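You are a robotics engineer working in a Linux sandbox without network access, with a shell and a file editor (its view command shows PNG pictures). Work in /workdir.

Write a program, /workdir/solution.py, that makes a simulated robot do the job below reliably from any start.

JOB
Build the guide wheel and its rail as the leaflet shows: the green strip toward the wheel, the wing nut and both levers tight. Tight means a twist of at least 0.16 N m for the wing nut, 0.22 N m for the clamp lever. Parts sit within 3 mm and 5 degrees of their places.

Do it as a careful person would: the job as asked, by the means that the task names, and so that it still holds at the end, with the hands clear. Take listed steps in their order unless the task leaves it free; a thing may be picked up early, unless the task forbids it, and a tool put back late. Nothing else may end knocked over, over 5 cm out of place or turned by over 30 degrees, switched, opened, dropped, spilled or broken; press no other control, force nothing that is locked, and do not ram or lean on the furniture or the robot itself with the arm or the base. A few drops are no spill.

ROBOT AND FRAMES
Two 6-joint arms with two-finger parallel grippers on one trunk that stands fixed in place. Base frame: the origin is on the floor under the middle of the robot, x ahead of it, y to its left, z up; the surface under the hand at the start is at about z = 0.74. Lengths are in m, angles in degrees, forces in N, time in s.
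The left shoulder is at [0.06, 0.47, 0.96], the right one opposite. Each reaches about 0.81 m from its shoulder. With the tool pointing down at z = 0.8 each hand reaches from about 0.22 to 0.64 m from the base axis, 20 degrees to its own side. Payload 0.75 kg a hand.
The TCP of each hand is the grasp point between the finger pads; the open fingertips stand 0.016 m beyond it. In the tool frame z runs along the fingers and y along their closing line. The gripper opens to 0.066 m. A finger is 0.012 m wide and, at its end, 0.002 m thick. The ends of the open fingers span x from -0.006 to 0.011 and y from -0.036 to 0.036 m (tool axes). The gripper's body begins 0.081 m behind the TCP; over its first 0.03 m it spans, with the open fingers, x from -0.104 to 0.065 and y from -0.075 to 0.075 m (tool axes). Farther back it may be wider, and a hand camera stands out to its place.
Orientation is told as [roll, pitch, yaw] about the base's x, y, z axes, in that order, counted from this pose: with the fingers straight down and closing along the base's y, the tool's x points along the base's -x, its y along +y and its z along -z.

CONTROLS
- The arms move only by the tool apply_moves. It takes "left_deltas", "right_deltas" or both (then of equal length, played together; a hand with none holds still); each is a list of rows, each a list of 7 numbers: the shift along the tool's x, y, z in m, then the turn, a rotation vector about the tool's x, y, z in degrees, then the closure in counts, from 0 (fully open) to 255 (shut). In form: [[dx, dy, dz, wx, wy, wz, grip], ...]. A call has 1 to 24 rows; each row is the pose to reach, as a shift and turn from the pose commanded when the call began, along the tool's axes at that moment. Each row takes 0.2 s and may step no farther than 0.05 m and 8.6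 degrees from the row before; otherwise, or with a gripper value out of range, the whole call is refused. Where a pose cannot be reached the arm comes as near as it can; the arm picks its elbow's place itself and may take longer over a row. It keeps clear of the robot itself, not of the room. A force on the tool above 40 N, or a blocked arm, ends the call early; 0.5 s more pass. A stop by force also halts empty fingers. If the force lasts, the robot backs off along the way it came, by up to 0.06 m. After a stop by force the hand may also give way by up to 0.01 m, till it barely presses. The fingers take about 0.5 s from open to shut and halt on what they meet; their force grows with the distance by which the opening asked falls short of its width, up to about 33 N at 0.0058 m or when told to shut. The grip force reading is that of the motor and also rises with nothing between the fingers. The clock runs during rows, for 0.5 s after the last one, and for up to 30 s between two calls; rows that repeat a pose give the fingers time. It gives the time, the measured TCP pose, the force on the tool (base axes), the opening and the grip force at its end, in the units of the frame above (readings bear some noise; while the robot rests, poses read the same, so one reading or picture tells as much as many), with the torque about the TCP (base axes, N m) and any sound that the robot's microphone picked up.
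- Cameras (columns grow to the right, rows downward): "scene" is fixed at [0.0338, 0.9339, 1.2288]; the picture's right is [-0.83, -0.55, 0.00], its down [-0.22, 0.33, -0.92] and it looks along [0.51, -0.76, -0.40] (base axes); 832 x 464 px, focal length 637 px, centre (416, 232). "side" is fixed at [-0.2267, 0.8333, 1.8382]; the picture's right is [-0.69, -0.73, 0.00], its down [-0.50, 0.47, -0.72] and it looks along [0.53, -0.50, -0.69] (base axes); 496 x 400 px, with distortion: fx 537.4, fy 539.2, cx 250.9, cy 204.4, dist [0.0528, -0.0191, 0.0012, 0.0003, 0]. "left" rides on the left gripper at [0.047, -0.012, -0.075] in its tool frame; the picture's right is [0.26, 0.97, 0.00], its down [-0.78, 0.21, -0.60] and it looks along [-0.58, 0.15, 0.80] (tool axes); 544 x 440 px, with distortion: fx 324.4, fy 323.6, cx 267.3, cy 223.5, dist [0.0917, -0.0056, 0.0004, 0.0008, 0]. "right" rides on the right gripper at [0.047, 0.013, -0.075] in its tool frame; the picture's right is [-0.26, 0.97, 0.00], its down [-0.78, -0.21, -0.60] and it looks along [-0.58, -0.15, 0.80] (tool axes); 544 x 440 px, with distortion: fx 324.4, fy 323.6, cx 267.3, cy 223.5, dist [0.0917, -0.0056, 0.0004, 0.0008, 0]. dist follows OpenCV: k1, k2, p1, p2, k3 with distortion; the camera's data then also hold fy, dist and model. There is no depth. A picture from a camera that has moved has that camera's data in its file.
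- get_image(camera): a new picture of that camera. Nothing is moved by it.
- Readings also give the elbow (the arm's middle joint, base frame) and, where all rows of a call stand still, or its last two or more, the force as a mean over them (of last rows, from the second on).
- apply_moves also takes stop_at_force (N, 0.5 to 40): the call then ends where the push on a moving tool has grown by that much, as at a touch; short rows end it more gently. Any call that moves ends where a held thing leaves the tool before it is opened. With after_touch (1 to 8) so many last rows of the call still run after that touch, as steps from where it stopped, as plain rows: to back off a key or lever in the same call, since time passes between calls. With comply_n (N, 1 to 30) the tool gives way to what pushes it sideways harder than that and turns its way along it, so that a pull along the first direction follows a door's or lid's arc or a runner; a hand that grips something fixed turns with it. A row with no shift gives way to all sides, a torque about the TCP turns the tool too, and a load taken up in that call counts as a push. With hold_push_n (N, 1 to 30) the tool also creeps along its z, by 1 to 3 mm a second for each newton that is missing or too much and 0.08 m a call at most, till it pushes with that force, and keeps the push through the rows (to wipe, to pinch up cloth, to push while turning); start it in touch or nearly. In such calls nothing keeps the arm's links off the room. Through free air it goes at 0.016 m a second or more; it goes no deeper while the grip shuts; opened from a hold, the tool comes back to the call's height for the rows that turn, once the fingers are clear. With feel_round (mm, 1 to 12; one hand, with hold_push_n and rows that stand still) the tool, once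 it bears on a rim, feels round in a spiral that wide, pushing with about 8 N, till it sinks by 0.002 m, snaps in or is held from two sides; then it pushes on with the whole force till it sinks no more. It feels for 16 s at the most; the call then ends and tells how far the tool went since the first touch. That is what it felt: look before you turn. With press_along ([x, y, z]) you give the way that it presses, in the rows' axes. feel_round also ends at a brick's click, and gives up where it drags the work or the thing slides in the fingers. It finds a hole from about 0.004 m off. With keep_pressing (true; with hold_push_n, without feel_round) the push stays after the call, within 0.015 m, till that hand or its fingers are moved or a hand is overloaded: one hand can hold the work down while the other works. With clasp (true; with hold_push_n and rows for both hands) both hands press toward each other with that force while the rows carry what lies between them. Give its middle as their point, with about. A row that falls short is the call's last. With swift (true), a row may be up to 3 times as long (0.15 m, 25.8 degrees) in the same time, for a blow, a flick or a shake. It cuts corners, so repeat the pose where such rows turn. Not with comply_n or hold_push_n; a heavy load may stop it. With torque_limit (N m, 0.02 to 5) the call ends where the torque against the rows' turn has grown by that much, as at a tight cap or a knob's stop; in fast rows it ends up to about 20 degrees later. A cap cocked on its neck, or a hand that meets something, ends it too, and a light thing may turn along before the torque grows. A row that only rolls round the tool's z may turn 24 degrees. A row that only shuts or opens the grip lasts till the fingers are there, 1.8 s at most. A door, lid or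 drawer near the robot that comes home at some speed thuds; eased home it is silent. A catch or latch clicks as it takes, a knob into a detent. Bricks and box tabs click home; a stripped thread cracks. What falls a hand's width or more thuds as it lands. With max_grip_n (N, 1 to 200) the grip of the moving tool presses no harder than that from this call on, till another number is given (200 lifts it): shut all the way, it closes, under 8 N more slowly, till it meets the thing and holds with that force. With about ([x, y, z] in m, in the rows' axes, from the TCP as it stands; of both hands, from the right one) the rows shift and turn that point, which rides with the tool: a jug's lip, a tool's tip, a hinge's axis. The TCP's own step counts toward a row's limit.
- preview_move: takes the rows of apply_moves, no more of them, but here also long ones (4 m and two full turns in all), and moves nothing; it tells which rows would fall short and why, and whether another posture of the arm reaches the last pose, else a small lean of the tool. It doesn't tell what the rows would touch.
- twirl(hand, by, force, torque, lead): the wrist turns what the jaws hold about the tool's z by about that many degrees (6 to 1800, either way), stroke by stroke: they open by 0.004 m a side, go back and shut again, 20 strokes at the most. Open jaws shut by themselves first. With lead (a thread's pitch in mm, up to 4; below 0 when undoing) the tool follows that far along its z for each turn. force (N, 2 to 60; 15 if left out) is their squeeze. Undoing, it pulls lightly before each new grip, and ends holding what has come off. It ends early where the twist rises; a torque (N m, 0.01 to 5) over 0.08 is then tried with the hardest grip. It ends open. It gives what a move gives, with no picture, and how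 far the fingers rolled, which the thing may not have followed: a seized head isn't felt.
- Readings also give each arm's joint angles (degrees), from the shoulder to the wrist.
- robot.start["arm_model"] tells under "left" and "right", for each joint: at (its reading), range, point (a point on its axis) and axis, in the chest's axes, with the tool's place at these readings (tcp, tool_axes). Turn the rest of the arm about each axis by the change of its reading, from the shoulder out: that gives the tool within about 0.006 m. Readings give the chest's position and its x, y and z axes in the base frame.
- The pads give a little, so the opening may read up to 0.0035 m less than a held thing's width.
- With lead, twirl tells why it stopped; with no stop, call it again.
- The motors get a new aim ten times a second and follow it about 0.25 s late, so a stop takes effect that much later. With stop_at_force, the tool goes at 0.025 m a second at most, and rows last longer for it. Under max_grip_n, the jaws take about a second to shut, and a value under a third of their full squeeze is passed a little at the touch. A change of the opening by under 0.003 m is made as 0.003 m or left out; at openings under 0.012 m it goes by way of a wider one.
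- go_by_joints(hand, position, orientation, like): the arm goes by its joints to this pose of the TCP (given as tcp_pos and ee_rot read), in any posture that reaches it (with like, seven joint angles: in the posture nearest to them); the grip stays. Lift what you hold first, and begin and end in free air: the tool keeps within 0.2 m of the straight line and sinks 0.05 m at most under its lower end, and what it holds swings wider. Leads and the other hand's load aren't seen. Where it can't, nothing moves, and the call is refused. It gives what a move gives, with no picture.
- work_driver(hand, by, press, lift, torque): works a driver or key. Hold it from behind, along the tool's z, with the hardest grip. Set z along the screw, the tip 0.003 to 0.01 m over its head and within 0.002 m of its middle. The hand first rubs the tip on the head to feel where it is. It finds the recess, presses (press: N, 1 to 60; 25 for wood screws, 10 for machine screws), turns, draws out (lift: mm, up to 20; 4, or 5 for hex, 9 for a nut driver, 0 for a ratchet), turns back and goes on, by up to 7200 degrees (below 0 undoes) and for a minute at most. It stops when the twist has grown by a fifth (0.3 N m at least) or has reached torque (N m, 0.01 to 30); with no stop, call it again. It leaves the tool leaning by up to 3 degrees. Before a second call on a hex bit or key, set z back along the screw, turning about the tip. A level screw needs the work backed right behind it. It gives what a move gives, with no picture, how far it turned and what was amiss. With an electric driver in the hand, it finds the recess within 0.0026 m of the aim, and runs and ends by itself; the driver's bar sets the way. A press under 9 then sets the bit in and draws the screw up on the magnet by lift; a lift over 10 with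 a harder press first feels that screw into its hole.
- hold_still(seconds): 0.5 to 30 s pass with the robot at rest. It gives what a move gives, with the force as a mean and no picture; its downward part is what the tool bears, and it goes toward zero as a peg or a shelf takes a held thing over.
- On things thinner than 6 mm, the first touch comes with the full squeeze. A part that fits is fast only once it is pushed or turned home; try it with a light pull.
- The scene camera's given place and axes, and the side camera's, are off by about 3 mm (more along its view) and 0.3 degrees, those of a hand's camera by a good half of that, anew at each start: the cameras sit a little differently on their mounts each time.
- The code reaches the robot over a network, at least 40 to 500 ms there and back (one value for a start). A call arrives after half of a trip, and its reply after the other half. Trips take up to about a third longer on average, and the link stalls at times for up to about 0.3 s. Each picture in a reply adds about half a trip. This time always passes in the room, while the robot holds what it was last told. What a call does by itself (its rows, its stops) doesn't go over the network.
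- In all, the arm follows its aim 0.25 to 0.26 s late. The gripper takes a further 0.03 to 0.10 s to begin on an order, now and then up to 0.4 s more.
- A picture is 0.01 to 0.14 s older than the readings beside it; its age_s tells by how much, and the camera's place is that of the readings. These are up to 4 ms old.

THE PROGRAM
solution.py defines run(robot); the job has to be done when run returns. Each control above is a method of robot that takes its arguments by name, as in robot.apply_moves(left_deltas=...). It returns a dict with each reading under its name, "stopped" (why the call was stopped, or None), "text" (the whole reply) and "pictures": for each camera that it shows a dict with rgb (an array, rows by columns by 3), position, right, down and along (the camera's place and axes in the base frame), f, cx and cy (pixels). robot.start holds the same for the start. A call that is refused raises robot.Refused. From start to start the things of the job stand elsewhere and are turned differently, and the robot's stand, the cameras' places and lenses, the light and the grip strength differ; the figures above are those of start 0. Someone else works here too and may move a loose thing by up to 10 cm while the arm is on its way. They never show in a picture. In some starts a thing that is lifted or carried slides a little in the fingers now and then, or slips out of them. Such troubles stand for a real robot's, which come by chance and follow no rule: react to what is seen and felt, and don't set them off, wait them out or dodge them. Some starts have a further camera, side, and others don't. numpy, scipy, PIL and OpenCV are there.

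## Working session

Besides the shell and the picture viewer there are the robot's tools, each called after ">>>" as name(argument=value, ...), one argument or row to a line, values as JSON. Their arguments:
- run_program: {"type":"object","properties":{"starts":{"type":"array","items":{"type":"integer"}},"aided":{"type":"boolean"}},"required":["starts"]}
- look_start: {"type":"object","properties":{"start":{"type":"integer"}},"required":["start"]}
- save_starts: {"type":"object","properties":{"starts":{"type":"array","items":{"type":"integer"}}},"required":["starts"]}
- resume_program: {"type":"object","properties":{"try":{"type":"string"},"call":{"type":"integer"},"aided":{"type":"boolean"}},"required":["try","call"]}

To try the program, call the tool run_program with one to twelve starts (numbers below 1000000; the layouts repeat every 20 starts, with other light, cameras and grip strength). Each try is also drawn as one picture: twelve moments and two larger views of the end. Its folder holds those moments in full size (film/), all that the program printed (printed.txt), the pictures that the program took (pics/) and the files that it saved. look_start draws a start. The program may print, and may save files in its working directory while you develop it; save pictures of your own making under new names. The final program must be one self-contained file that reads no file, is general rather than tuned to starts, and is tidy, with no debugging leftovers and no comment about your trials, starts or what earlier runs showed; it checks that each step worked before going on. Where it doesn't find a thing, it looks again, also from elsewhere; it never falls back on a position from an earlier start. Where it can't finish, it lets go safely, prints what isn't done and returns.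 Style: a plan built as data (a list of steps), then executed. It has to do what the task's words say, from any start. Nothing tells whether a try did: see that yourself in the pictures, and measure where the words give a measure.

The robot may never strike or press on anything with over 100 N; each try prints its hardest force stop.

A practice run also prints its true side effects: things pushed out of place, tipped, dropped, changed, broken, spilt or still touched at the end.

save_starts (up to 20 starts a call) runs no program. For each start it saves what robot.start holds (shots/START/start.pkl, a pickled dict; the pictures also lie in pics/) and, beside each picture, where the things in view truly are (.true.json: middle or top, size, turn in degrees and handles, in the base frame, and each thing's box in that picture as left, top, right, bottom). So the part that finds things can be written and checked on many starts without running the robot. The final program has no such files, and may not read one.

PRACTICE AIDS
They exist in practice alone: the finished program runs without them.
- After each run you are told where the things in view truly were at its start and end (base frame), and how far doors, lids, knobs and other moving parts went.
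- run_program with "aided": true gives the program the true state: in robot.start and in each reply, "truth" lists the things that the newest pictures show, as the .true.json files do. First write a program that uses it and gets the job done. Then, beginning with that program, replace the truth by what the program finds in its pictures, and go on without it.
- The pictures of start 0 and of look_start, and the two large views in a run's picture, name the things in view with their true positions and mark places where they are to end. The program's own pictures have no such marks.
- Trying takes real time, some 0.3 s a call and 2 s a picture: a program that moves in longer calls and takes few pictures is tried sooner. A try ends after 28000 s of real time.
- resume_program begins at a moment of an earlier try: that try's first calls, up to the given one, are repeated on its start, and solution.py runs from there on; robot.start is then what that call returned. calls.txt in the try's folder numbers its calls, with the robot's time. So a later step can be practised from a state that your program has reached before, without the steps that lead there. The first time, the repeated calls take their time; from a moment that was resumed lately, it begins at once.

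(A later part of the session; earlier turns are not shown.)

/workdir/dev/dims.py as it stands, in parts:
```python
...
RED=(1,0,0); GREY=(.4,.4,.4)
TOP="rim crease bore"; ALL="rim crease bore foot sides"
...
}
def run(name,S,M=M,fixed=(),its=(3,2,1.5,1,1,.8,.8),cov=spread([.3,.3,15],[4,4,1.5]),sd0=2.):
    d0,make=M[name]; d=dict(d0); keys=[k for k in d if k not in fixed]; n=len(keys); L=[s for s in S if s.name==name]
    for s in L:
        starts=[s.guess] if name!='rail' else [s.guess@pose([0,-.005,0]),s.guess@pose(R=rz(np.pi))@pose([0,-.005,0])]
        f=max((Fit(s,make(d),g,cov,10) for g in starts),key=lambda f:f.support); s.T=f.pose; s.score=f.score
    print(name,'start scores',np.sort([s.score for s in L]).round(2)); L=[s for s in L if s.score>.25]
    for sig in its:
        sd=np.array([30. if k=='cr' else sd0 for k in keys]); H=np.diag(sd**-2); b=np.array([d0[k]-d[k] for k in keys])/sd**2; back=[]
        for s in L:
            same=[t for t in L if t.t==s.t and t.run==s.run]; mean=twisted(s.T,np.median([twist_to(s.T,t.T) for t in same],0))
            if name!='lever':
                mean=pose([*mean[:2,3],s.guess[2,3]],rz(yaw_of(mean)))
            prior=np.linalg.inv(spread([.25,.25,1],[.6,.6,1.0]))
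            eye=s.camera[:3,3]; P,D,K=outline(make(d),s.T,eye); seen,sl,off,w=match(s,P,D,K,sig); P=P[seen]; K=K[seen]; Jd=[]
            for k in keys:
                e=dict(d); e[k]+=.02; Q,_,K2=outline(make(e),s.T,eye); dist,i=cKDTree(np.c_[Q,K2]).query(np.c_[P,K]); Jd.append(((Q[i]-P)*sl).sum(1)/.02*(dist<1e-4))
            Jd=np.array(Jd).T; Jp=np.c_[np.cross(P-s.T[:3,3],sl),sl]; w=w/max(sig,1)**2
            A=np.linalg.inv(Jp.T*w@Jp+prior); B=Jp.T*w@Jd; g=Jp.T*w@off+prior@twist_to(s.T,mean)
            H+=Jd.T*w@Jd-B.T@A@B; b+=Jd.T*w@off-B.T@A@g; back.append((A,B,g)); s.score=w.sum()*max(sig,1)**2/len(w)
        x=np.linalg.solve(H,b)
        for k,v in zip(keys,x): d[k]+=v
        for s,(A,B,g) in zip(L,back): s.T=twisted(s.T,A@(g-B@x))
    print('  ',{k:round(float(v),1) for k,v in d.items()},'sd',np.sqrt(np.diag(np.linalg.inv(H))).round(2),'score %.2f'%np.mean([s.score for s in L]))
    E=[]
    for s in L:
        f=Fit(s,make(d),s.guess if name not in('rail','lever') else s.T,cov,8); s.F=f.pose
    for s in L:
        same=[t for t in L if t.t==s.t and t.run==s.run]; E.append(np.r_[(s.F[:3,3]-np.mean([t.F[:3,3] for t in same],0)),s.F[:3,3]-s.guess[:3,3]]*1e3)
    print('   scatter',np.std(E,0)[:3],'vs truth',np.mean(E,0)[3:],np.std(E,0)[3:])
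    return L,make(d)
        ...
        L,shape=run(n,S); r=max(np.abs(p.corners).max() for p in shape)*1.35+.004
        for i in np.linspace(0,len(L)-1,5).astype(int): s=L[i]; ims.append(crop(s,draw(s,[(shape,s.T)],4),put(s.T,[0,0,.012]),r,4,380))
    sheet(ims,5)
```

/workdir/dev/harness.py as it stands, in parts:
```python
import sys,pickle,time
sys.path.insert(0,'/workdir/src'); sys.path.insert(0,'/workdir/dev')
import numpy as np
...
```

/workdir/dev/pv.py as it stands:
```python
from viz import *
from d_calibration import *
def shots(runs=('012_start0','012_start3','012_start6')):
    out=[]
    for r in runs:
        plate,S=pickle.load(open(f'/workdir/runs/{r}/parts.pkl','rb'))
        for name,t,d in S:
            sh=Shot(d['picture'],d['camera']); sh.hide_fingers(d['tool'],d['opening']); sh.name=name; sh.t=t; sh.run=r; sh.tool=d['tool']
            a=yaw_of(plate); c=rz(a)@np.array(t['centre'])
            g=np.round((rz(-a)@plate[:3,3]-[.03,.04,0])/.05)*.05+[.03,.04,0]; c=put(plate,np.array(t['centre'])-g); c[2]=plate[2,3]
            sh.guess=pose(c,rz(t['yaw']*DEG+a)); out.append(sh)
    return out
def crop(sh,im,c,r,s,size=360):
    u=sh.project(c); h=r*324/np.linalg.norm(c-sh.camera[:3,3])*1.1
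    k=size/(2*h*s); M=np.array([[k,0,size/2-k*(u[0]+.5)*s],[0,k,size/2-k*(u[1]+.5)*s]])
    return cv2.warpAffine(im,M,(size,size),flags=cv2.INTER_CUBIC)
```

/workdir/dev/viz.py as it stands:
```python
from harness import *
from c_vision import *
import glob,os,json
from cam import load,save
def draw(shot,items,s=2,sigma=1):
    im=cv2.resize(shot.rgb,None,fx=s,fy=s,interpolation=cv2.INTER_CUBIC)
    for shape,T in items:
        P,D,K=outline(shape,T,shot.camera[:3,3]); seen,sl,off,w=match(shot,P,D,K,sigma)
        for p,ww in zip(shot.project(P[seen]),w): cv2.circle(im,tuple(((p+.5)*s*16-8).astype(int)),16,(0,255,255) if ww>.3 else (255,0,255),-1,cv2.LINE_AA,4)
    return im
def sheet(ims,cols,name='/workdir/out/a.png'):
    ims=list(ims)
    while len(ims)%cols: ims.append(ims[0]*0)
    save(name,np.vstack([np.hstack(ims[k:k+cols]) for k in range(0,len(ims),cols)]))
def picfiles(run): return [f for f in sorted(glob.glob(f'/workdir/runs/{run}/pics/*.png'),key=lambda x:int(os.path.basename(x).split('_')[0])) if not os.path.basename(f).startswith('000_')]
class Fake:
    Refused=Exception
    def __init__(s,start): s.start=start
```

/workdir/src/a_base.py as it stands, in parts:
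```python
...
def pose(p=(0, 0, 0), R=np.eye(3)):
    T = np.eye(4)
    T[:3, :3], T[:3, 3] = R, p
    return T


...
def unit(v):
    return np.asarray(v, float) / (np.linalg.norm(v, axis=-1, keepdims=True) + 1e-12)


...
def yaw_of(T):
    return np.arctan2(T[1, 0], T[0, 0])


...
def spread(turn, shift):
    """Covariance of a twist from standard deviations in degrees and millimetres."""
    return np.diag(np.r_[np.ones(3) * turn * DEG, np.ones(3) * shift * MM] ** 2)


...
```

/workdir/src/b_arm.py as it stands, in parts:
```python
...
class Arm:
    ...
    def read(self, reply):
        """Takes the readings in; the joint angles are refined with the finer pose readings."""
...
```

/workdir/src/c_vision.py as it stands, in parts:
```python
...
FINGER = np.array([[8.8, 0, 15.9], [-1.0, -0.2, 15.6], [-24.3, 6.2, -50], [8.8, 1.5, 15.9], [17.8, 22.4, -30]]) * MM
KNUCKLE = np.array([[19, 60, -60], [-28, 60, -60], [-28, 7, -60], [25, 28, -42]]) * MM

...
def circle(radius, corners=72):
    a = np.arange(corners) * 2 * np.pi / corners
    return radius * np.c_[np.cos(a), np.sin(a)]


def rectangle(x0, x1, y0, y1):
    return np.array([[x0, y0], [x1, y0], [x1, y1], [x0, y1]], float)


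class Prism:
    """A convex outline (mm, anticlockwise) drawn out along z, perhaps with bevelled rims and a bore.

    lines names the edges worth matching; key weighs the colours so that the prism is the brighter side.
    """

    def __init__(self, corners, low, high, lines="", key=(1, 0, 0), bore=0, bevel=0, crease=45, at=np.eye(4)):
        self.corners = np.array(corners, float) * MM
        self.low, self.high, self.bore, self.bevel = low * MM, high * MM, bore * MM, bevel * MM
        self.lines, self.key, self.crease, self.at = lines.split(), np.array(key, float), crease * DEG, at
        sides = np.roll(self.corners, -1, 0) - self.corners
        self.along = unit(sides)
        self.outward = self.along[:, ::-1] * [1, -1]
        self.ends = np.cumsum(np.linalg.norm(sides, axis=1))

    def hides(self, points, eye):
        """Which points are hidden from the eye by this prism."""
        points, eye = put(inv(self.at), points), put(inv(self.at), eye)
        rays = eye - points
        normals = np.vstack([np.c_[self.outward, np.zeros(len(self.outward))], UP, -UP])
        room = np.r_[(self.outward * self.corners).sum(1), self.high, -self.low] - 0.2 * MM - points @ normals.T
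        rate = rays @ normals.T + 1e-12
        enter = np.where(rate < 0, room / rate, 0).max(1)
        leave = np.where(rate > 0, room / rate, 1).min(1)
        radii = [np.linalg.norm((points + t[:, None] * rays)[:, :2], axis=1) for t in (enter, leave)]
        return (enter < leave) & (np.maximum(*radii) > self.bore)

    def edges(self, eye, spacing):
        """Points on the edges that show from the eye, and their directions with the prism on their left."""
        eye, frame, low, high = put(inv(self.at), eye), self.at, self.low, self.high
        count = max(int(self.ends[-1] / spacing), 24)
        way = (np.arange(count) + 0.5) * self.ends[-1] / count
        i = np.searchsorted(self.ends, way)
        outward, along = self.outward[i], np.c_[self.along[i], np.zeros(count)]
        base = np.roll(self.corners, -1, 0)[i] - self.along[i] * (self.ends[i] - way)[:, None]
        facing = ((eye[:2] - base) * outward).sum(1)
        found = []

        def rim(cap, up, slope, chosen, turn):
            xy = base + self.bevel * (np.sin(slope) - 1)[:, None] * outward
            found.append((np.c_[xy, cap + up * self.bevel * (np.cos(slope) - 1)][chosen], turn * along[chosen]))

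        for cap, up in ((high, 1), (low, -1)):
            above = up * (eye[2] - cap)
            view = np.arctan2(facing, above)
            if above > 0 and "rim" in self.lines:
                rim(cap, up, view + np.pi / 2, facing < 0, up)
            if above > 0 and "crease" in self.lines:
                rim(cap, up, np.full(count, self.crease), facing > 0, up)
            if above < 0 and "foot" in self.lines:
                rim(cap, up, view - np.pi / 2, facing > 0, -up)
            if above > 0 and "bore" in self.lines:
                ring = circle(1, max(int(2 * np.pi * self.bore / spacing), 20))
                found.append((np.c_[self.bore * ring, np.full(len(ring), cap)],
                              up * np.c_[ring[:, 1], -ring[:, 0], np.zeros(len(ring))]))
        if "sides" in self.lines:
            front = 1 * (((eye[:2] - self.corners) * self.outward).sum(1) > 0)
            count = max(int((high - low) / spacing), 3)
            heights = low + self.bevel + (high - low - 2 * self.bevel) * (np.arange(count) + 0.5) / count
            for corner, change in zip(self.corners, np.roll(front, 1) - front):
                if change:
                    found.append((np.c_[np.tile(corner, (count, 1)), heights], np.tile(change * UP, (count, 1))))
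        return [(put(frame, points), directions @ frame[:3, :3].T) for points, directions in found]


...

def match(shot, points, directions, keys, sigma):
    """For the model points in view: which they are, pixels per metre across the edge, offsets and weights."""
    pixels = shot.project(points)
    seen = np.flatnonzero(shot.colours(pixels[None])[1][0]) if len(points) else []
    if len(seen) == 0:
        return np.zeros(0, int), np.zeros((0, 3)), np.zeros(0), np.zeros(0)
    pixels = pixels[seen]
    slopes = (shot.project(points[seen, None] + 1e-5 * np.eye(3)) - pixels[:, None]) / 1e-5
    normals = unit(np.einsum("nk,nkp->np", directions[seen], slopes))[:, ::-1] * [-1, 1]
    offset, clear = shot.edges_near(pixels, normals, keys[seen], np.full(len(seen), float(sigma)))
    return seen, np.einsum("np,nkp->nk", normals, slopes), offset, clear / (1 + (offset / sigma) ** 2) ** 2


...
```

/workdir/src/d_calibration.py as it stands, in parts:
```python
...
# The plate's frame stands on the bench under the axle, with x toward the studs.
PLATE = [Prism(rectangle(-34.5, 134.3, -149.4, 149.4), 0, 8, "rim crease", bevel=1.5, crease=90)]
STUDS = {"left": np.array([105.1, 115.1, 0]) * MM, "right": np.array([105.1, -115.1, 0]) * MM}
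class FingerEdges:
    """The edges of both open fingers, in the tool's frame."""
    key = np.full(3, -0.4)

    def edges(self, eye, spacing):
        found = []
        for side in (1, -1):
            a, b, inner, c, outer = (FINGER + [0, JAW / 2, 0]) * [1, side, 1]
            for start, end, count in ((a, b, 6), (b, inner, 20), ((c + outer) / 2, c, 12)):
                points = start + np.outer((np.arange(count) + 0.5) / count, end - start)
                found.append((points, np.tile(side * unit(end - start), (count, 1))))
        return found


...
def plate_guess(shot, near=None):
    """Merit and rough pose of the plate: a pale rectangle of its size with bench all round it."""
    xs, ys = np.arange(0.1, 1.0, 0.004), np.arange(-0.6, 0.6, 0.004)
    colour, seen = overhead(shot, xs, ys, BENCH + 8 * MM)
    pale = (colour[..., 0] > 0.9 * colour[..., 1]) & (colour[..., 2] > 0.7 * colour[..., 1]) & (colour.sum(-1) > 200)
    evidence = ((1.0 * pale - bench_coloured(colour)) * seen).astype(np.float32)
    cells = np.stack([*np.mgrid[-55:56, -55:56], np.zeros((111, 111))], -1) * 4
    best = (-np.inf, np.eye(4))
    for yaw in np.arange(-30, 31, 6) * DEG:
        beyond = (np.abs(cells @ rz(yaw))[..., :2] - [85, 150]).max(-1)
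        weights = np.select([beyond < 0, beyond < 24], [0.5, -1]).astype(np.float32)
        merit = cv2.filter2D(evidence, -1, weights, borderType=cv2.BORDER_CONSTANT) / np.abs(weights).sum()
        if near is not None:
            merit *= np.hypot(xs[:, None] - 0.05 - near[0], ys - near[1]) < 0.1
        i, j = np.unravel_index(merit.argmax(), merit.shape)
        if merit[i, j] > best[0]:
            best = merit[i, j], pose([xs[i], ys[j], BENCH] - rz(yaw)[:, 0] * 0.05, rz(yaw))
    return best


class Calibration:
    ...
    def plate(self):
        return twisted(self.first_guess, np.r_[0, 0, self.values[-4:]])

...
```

View /workdir/out/a.png

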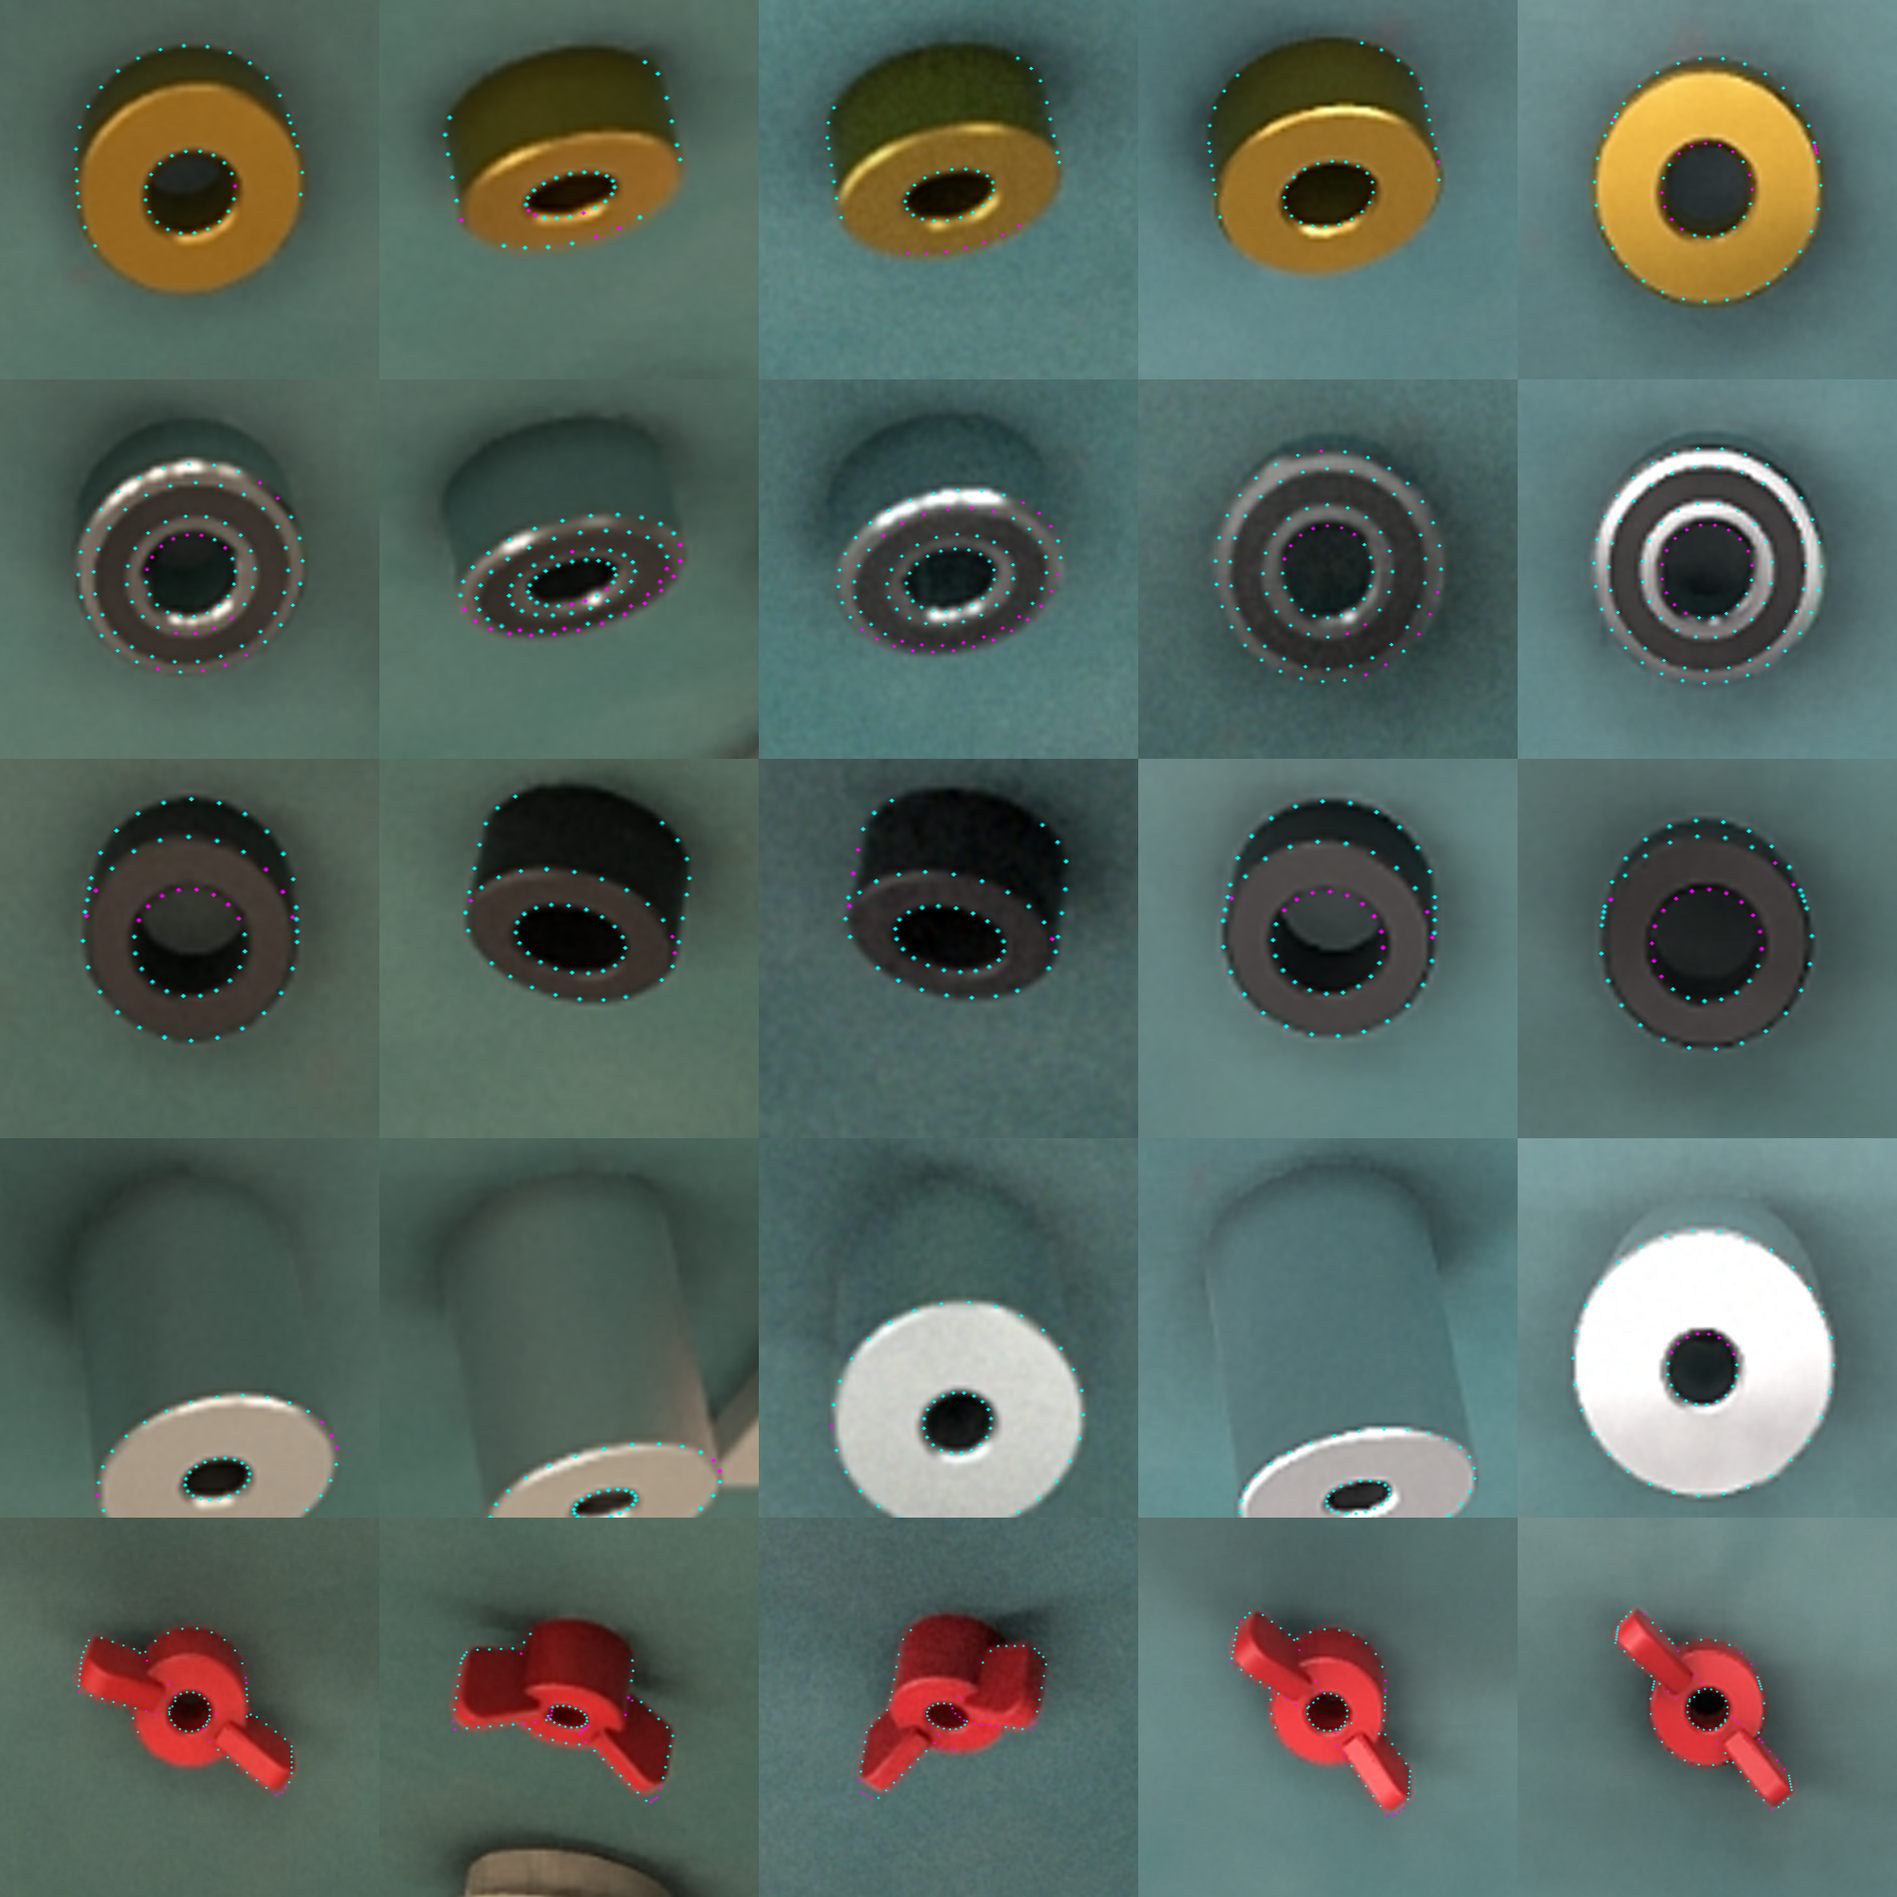

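```bash
cd /workdir; python3 - <<'E'
s=open('src/c_vision.py').read()
a=s.index('class Prism:'); b=s.index('def match(')
s=s[:a]+'''class Prism:
    """A convex outline (mm, anticlockwise) drawn out along z, perhaps with bevelled rims and a bore.

    lines maps the names of the edges worth matching to colour weights that make the prism the brighter side.
    """

    def __init__(self, corners, low, high, lines=None, bore=0, bevel=0, crease=55, at=np.eye(4)):
        self.corners = np.array(corners, float) * MM
        self.low, self.high, self.bore, self.bevel = low * MM, high * MM, bore * MM, bevel * MM
        self.keys = {name: key for names, key in (lines or {}).items() for name in names.split()}
        self.crease, self.at = crease * DEG, at
        sides = np.roll(self.corners, -1, 0) - self.corners
        self.outward = unit(sides)[:, ::-1] * [1, -1]
        self.ends = np.r_[0, np.cumsum(np.linalg.norm(sides, axis=1))]

    def hides(self, points, eye):
        """Which points are hidden from the eye by this prism."""
        points, eye = put(inv(self.at), points), put(inv(self.at), eye)
        rays = eye - points
        normals = np.vstack([np.c_[self.outward, np.zeros(len(self.outward))], UP, -UP])
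        room = np.r_[(self.outward * self.corners).sum(1), self.high, -self.low] - 0.2 * MM - points @ normals.T
        rate = rays @ normals.T + 1e-12
        enter = np.where(rate < 0, room / rate, 0).max(1)
        leave = np.where(rate > 0, room / rate, 1).min(1)
        radii = [np.linalg.norm((points + t[:, None] * rays)[:, :2], axis=1) for t in (enter, leave)]
        return (enter < leave) & (np.maximum(*radii) > self.bore)

    def contour(self, spacing):
        """Evenly spaced points round the outline, and the outward normals there."""
        count = max(int(self.ends[-1] / spacing), 24)
        way = (np.arange(count) + 0.5) * self.ends[-1] / count
        closed = np.vstack([self.corners, self.corners[:1]])
        points = np.stack([np.interp(way, self.ends, column) for column in closed.T], 1)
        return points, self.outward[np.searchsorted(self.ends, way) - 1]

    def edges(self, eye, spacing):
        """Rows of point, direction (with the prism on its left) and colour key, for the edges that face the eye."""
        eye = put(inv(self.at), eye)
        ring = circle(1, max(int(2 * np.pi * self.bore / spacing), 20))
        contours = [(*self.contour(spacing), ("rim", "crease", "foot")), (self.bore * ring, -ring, ("bore", "bore", ""))]
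        found = []
        for (base, outward, names), (cap, up) in itertools.product(contours, ((self.high, 1), (self.low, -1))):
            facing, above = ((eye[:2] - base) * outward).sum(1), up * (eye[2] - cap)
            view, along = np.arctan2(facing, above), up * np.c_[-outward[:, 1], outward[:, 0], 0 * facing]
            kinds = ((view + np.pi / 2, (above > 0) & (facing < 0), along),
                     (0 * view + self.crease, (above > 0) & (facing > 0), along),
                     (view - np.pi / 2, (above < 0) & (facing > 0), -along))
            for name, (slope, shown, directions) in zip(names, kinds):
                inset = self.bevel * (np.c_[np.sin(slope), np.cos(slope)] - 1)
                points = np.c_[base + inset[:, :1] * outward, cap + up * inset[:, 1]]
                found.append((name, points[shown], directions[shown]))
        front = 1 * (((eye[:2] - self.corners) * self.outward).sum(1) > 0)
        count = max(int((self.high - self.low) / spacing), 3)
        heights = np.linspace(self.low + self.bevel, self.high - self.bevel, 2 * count + 1)[1::2]
        changes = np.roll(front, 1) - front
        for i in np.flatnonzero(changes):
            points = np.c_[np.tile(self.corners[i], (count, 1)), heights]
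            found.append(("sides", points, np.tile(changes[i] * UP, (count, 1))))
        return np.vstack([np.zeros((0, 9))] + [
            np.c_[put(self.at, points), directions @ self.at[:3, :3].T, np.tile(self.keys[name], (len(points), 1))]
            for name, points, directions in found if name in self.keys])


def outline(shape, T, eye, others=()):
    """Edge points, directions and key colours of a shape at pose T, without what it or other things hide."""
    local = put(inv(T), eye)
    found = []
    for prism in shape:
        rows = prism.edges(local, 0.015 * np.linalg.norm(local))
        for other in shape:
            if other is not prism:
                rows = rows[~other.hides(rows[:, :3], local)]
        found.append(rows)
    rows = np.vstack(found)
    rows = np.c_[put(T, rows[:, :3]), rows[:, 3:6] @ T[:3, :3].T, rows[:, 6:]]
    for other_shape, place in others:
        for prism in other_shape:
            rows = rows[~prism.hides(put(inv(place), rows[:, :3]), put(inv(place), eye))]
    return rows[:, :3], rows[:, 3:6], rows[:, 6:]


'''+s[b:]
s=s.replace('''KNUCKLE =''','''RED, DARK = (1, 0, 0), (-0.4, -0.4, -0.4)
KNUCKLE =''')
open('src/c_vision.py','w').write(s)
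s=open('src/d_calibration.py').read()
s=s.replace('''0, 8, "rim crease", bevel''','''0, 10, {"rim crease": RED}, bevel''').replace('BENCH + 8 * MM','BENCH + 10 * MM')
s=s.replace('''    key = np.full(3, -0.4)
''','')
s=s.replace('''found.append((points, np.tile(side * unit(end - start), (count, 1))))
        return found''','''found.append(np.c_[points, np.tile([*side * unit(end - start), *DARK], (count, 1))])
        return np.vstack(found)''')
open('src/d_calibration.py','w').write(s)
s=open('dev/pv.py').read()
s=s.replace("c[2]=plate[2,3]","c[2]=plate[2,3]-.002")
open('dev/pv.py','w').write(s)
s=open('dev/dims.py').read()
a=s.index('RED='); b=s.index('def run(')
s=s[:a]+'''TOP="rim crease bore"; SIL="rim foot sides"; SCARLET=(.8,-.8,0); BLUE=(0,-.9,.9)
def wing(d,s):
    c=np.array([[10,d['z0']],[d['x1'],d['z1']],[d['x1'],d['z2']-2],[d['x1']-2.5,d['z2']],[d['x3'],d['z3']]])
    return Prism(c,-d['t'],d['t'],{SIL:SCARLET},bevel=1,at=pose(R=rz(s*np.pi)@rx(np.pi/2)))
M={
'bush':(dict(r=16,h=14,b=6.5,cr=55),lambda d:[Prism(circle(d['r']),0,d['h'],{"crease bore":RED,"rim":(.6,0,-.6),"foot sides":(0,0,-1)},d['b'],1,d['cr'])]),
'bearing':(dict(r=16,h=16,b=6.5,cr=60,r1=13.7,r2=9,h1=16),lambda d:[Prism(circle(d['r']),0,d['h'],{TOP:RED},d['b'],.7,d['cr']),Prism(circle(d['r1']),d['h1']-.1,d['h1'],{TOP:(-1,0,0)},d['r2'])]),
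'spacer':(dict(r=12,h=12,b=6.5,cr=55),lambda d:[Prism(circle(d['r']),0,d['h'],{"crease bore":(1.5,0,0),SIL:(0,-.6,-.6)},d['b'],.7,d['cr'])]),
'sleeve':(dict(r=16.5,h=42,b=4.7,cr=55),lambda d:[Prism(circle(d['r']),0,d['h'],{TOP:RED},d['b'],.7,d['cr'])]),
'tyre':(dict(r=54,h=36,b=36,bv=2,cr=55),lambda d:[Prism(circle(d['r']),0,d['h'],{SIL:(.7,0,-.7),"bore":RED},d['b'],d['bv'],d['cr'])]),
'hub':(dict(r0=35,r1=44,z0=20,z1=24,r2=25,h=38,b=16.5),lambda d:[Prism(circle(d['r0']),0,d['z0'],{"foot sides":RED},d['b'],1),Prism(circle(d['r1']),d['z0'],d['z1'],{"rim crease":RED},d['b'],.7),Prism(circle(d['r2']),d['z1'],d['h'],{TOP:RED},d['b'],.7)]),
'disc':(dict(r0=80,z0=3,r1=30,z1=6,r2=14,h=50,b=6.5),lambda d:[Prism(circle(d['r0']),0,d['z0'],{"rim crease":RED},d['b'],.5),Prism(circle(d['r1']),d['z0'],d['z1'],{"crease":RED},d['b'],.5),Prism(circle(d['r2']),d['z1'],d['h'],{"crease bore":RED},d['b'],.7)]),
'nut':(dict(r=12,h=15.5,b=4.3,z0=4,x1=24,z1=11,z2=25,x3=6,z3=17,t=3),lambda d:[Prism(circle(d['r']),0,d['h'],{SIL:SCARLET,"crease bore":RED},d['b'],.7),wing(d,0),wing(d,1)]),
'rail':(dict(l=150,w0=-12.5,w1=12.5,h=16,s=115,b=4.7,g=22.5,gl=130,gh=16),lambda d:[Prism(rectangle(-d['l'],d['l'],d['w0'],d['w1']),0,d['h'],{"rim crease":RED},0,.7),
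   Prism([[-d['l'],d['w1']],[d['l'],d['w1']],[d['gl'],d['g']],[-d['gl'],d['g']]],0,d['gh'],{SIL:(0,.8,-1)})]+[Prism(circle(d['b']+1),d['h']-.1,d['h'],{"bore":RED},d['b'],at=pose([s*d['s']*MM,0,0])) for s in(1,-1)]),
}
'''+s[b:]
s=s.replace("put(s.T,[0,0,.012])","put(s.T,[0,0,shape[0].high/2+.005])")
open('dev/dims.py','w').write(s)
E
python3 dev/dims.py bush bearing spacer sleeve nut; time python3 dev/dims.py tyre hub disc rail
```

```text
bush start scores [0.61 0.62 0.62 0.62 0.66 0.67 0.67 0.68 0.71 0.71 0.74 0.74 0.76]
   {'r': 15.8, 'h': 14.5, 'b': 6.5, 'cr': 111.1} sd [0.04 0.11 0.05 7.98] score 0.81
   scatter [0.44 0.46 0.34] vs truth [1.73 0.3  0.13] [0.69 0.79 0.38]
bearing start scores [0.33 0.35 0.37 0.37 0.4  0.43 0.44 0.47 0.52 0.56 0.56 0.57 0.58 0.62]
   {'r': 15.6, 'h': 16.0, 'b': 6.4, 'cr': 105.1, 'r1': 13.4, 'r2': 8.9, 'h1': 16.4} sd [ 0.06  0.34  0.05 13.36  0.05  0.05  0.34] score 0.62
   scatter [0.4  0.3  0.37] vs truth [0.96 0.39 0.11] [0.83 0.52 0.37]
spacer start scores [0.59 0.59 0.62 0.63 0.67 0.69 0.7  0.7  0.71 0.73 0.76]
   {'r': 11.9, 'h': 11.8, 'b': 6.3, 'cr': 83.2} sd [ 0.05  0.17  0.08 11.05] score 0.74
   scatter [0.36 0.35 0.42] vs truth [ 0.71 -0.3   0.03] [1.08 1.14 1.11]
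sleeve start scores [0.5  0.53 0.53 0.55 0.56 0.56 0.56 0.57 0.59 0.59 0.6  0.61 0.62 0.63 0.63 0.63 0.66 0.68 0.71 0.73 0.74 0.75 0.76 0.76 0.77]
   {'r': 16.3, 'h': 42.3, 'b': 4.6, 'cr': 125.2} sd [0.04 0.24 0.04 7.52] score 0.85
   scatter [0.42 0.21 0.23] vs truth [ 0.8  -0.3   0.01] [1.   1.04 0.37]
nut start scores [0.59 0.6  0.6  0.62 0.64 0.66 0.66 0.66 0.68 0.68 0.7  0.73 0.73 0.73 0.76]
   {'r': 12.0, 'h': 15.4, 'b': 4.1, 'z0': 4.4, 'x1': 23.6, 'z1': 10.4, 'z2': 24.8, 'x3': 3.9, 'z3': 16.9, 't': 3.0} sd [0.04 0.12 0.05 0.3  0.07 0.19 0.17 0.11 0.29 0.06] score 0.73
   scatter [0.29 0.42 0.21] vs truth [ 0.36 -0.89 -0.04] [0.98 1.25 0.66]
tyre start scores [0.63 0.65 0.65 0.66 0.66 0.67 0.71 0.73 0.74 0.8  0.82 0.83 0.84]
   {'r': 53.8, 'h': 35.7, 'b': 35.4, 'bv': 3.6, 'cr': 57.0} sd [0.06 0.33 0.07 0.3  1.42] score 0.87
   scatter [0.25 0.68 0.23] vs truth [ 0.08 -0.64  0.28] [0.36 1.39 0.38]
hub start scores [0.55 0.57 0.57 0.57 0.58 0.58 0.6  0.6  0.6  0.64 0.73 0.76 0.78 0.8 ]
   {'r0': 35.3, 'r1': 44.3, 'z0': 20.0, 'z1': 23.5, 'r2': 25.9, 'h': 36.4, 'b': 16.4} sd [0.14 0.05 2.   0.17 0.06 0.17 0.05] score 0.80
   scatter [0.65 0.58 0.51] vs truth [ 0.83 -1.51  0.52] [1.09 1.14 0.55]
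disc start scores [0.66 0.67 0.67 0.68 0.68 0.7  0.71 0.72 0.73 0.74 0.75 0.79 0.79]
   {'r0': 79.8, 'z0': 3.7, 'r1': 33.7, 'z1': 4.4, 'r2': 15.0, 'h': 50.4, 'b': 6.1} sd [0.09 0.35 0.09 0.38 0.1  0.33 0.06] score 0.85
   scatter [0.32 0.71 0.26] vs truth [-0.03  0.05 -0.01] [0.59 0.76 0.52]
rail start scores [0.36 0.4  0.43 0.44 0.45 0.51 0.51 0.51 0.53 0.56 0.57 0.59 0.6  0.68]
   {'l': 149.8, 'w0': -13.4, 'w1': 12.8, 'h': 15.4, 's': 114.9, 'b': 4.6, 'g': 21.7, 'gl': 134.3, 'gh': 15.1} sd [0.18 0.08 0.07 0.09 0.15 0.05 0.09 0.49 0.1 ] score 0.82
   scatter [0.55 1.21 1.17] vs truth [3.57 1.04 0.6 ] [1.94 2.65 1.3 ]
real	1m8.845s
user	1m7.236s
sys	0m1.708s
```

View /workdir/out/a.png

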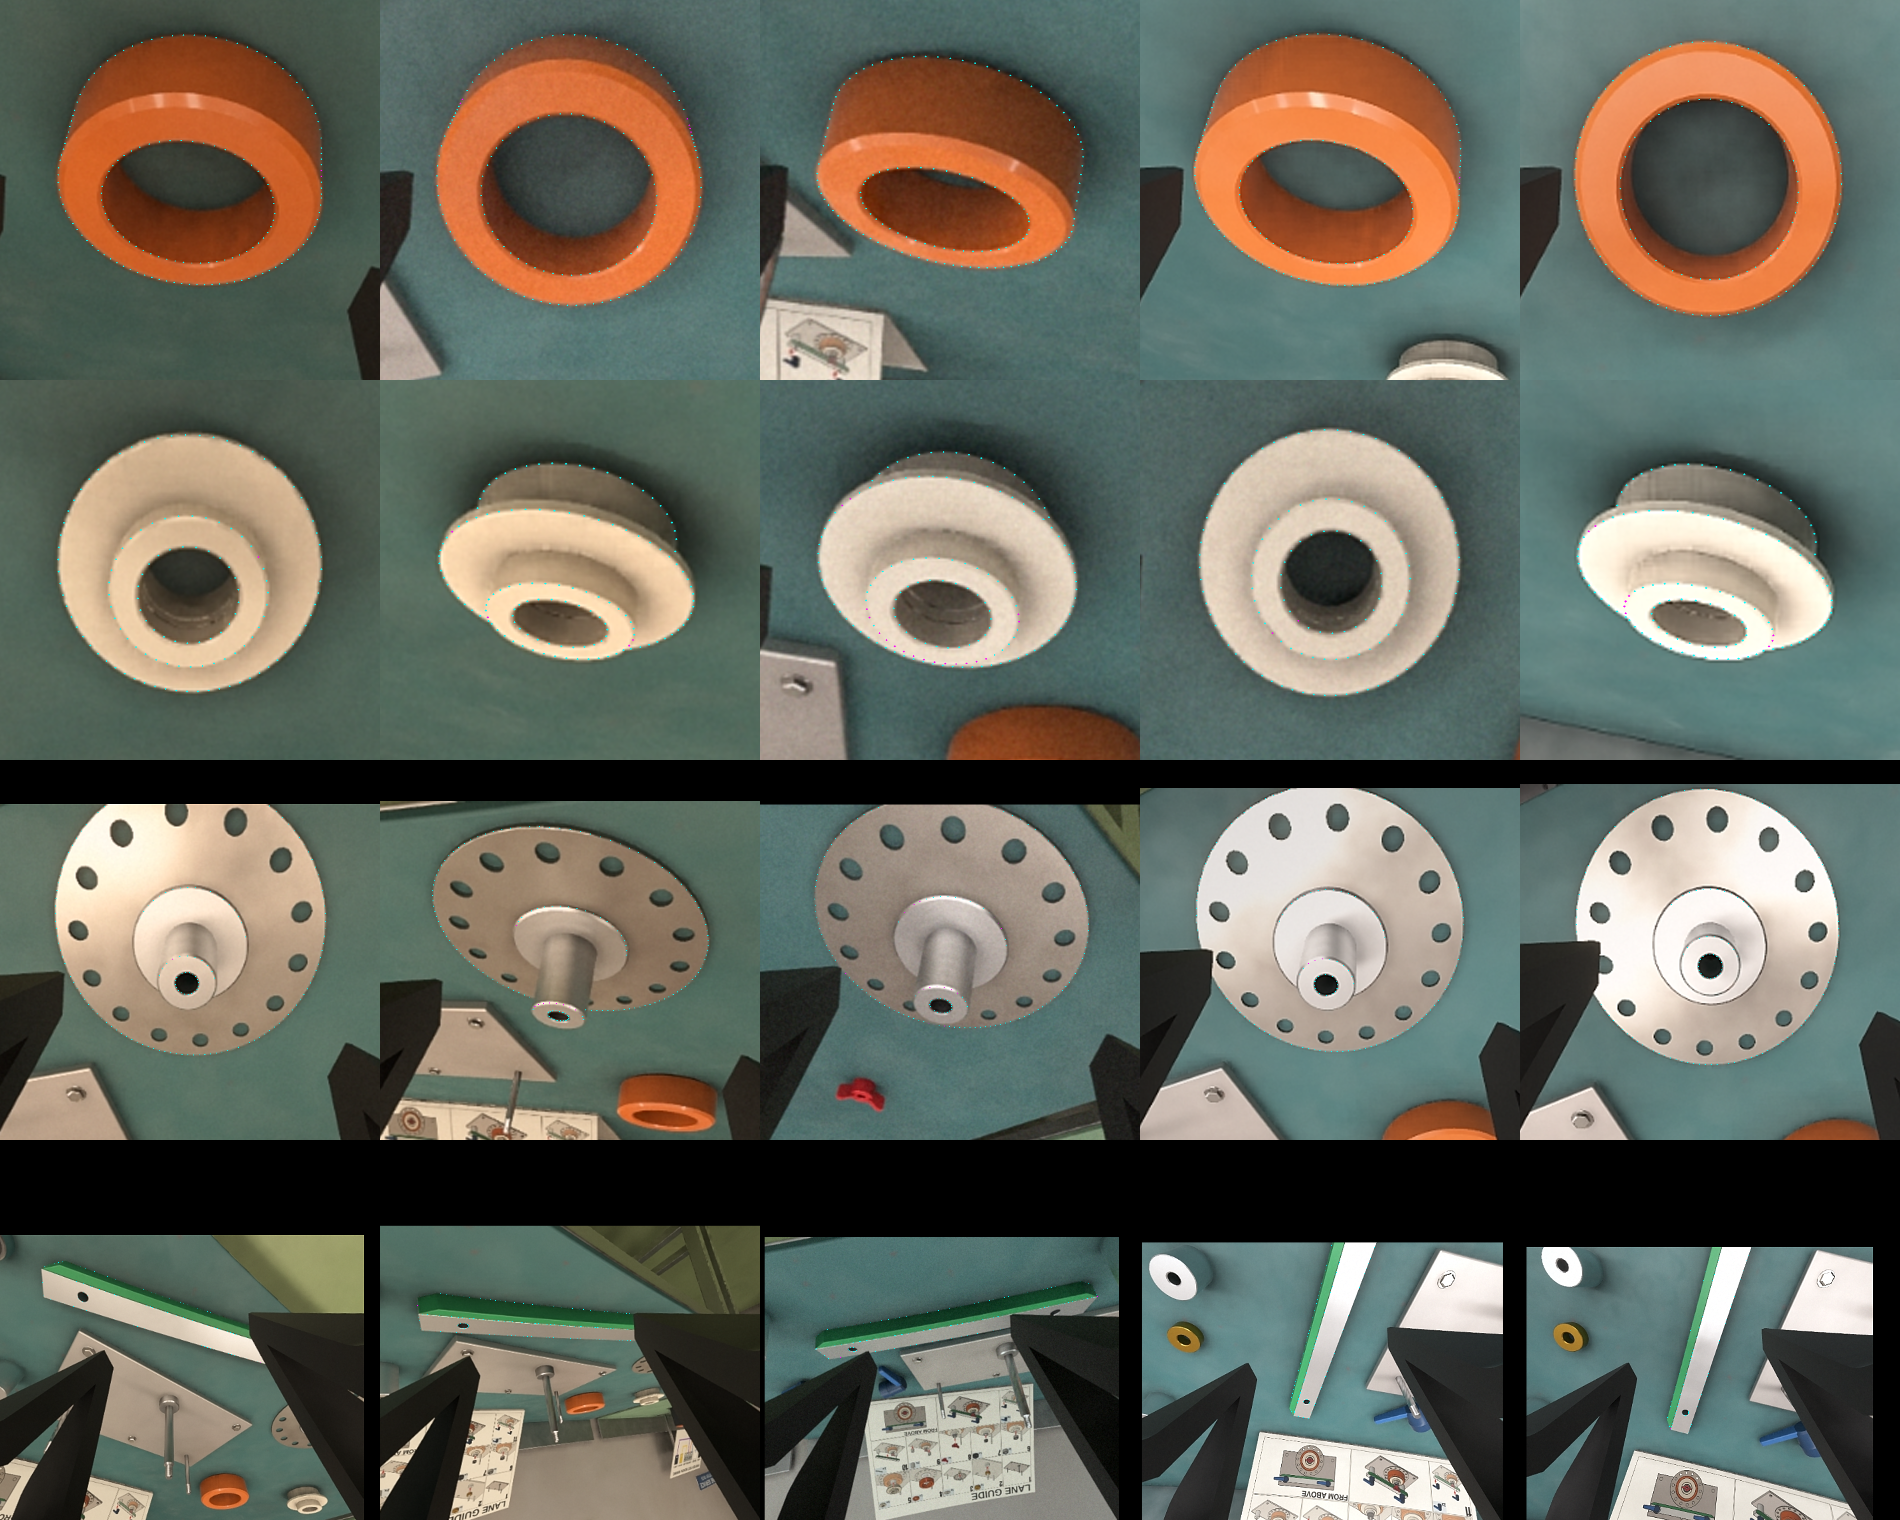

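```bash
cd /workdir; cat > /tmp/t4.py <<'E'
import sys; sys.path.insert(0,'/workdir/dev')
from dims import *
import dims
def lever(d):
    return [Prism(circle(d['r0']),0,d['z0'],{SIL:BLUE},4.2,1),Prism(circle(d['r1']),d['z0'],d['z1'],{SIL:BLUE},0,d['bv']),
      Prism([[6,-d['w0']],[d['l'],-d['w1']],[d['l'],d['w1']],[6,d['w0']]],-d['t'],d['t'],{SIL:BLUE},0,1.5,at=pose([0,0,d['hz']*MM],ry(-d['a']*DEG)))]
d0=dict(r0=16,z0=15,r1=14,z1=41,bv=2,w0=9,w1=5.5,l=62,t=4.5,hz=36,a=2)
S=[s for s in shots() if s.name=='lever']
for s in S:
    c=s.guess[:3,3]+[0,0,.013]; best=None
    same=[t for t in S if t.t==s.t and t.run==s.run and hasattr(t,'best')]
    G=[same[0].best] if same else [pose(c,rz(y*DEG)@ry(95*DEG)@rz(k*83.5*DEG))@pose([-.023,0,-.0215]) for y in range(0,360,20) for k in(1,-1)]
    f=max((Fit(s,lever(d0),g,spread([3,3,15],[5,5,2]),12 if not same else 4) for g in G),key=lambda f:f.support); s.best=f.pose; s.bench=s.guess[2,3]
for s in S: s.guess=s.best
L,shape=run('lever',S,{'lever':(d0,lever)},cov=spread(3,2))
for s in L: print(s.run,s.t['yaw'],round(s.score,2),'axis dip %.1f handle dip %.1f z %.1f'%(np.degrees(np.arcsin(s.T[2,2])),np.degrees(np.arcsin(s.T[2,0])),(s.T[2,3]-s.bench)*1e3),'y up',s.T[2,1]>0,'yaw',round(yaw_of(s.T)/DEG))
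sheet([crop(s,draw(s,[(shape,s.T)],4),put(s.T,[.02,0,.02]),.055,4,380) for s in L[::2]],5)
E
time python3 /tmp/t4.py
```

```text
lever start scores [0.22 0.28 0.28 0.32 0.32 0.33 0.34 0.34 0.34 0.35 0.35 0.36 0.37 0.37 0.37 0.37 0.39 0.39 0.4  0.41 0.41 0.41 0.41 0.44 0.44 0.45 0.48]
   {'r0': 15.7, 'z0': 16.1, 'r1': 14.0, 'z1': 42.9, 'bv': 4.9, 'w0': 9.1, 'w1': 5.6, 'l': 61.2, 't': 4.4, 'hz': 38.2, 'a': 0.6} sd [0.05 0.19 0.05 0.18 0.44 0.14 0.11 0.12 0.05 0.1  0.17] score 0.50
   scatter [0.45 0.31 0.43] vs truth [ 0.05 -0.24  0.53] [1.39 0.66 0.83]
012_start0 165.0 0.55 axis dip -3.9 handle dip -5.9 z 16.5 y up True yaw 166
012_start0 165.0 0.56 axis dip -3.8 handle dip -5.9 z 16.7 y up True yaw 167
012_start0 165.0 0.54 axis dip -3.8 handle dip -5.9 z 16.8 y up True yaw 167
012_start0 165.0 0.57 axis dip -3.8 handle dip -5.9 z 16.8 y up True yaw 166
012_start0 -139.0 0.4 axis dip -5.9 handle dip -6.0 z 17.9 y up True yaw -138
012_start0 -139.0 0.41 axis dip -5.8 handle dip -6.0 z 17.8 y up True yaw -138
012_start0 -139.0 0.5 axis dip -5.9 handle dip -6.1 z 17.6 y up True yaw -139
012_start0 -139.0 0.52 axis dip -5.9 handle dip -6.0 z 17.6 y up True yaw -138
012_start3 -166.0 0.48 axis dip -4.2 handle dip -6.0 z 16.7 y up True yaw -165
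012_start3 -166.0 0.5 axis dip -4.2 handle dip -6.1 z 17.3 y up True yaw -165
012_start3 -166.0 0.37 axis dip -4.3 handle dip -6.1 z 17.1 y up True yaw -166
012_start3 -166.0 0.58 axis dip -4.2 handle dip -6.0 z 17.0 y up True yaw -165
012_start3 -166.0 0.46 axis dip -4.2 handle dip -6.0 z 17.1 y up True yaw -166
012_start3 -60.0 0.53 axis dip -6.3 handle dip -9.2 z 19.3 y up True yaw -59
012_start3 -60.0 0.51 axis dip -6.3 handle dip -9.1 z 18.8 y up True yaw -59
012_start3 -60.0 0.42 axis dip -6.3 handle dip -9.0 z 18.9 y up True yaw -59
012_start3 -60.0 0.46 axis dip -6.3 handle dip -9.0 z 18.6 y up True yaw -58
012_start3 -60.0 0.57 axis dip -6.3 handle dip -9.1 z 19.1 y up True yaw -60
012_start6 89.0 0.64 axis dip -3.6 handle dip -8.5 z 17.6 y up True yaw 88
012_start6 89.0 0.51 axis dip -3.7 handle dip -8.5 z 17.4 y up True yaw 88
012_start6 89.0 0.43 axis dip -3.6 handle dip -8.4 z 17.2 y up True yaw 88
012_start6 89.0 0.46 axis dip -3.6 handle dip -8.4 z 17.3 y up True yaw 88
012_start6 89.0 0.59 axis dip -3.6 handle dip -8.5 z 17.7 y up True yaw 88
012_start6 -42.0 0.52 axis dip -7.2 handle dip -7.1 z 19.1 y up True yaw -41
012_start6 -42.0 0.44 axis dip -7.2 handle dip -7.1 z 19.1 y up True yaw -41
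012_start6 -42.0 0.38 axis dip -7.2 handle dip -7.1 z 18.3 y up True yaw -41
real	1m14.762s
user	1m13.044s
sys	0m1.984s
```

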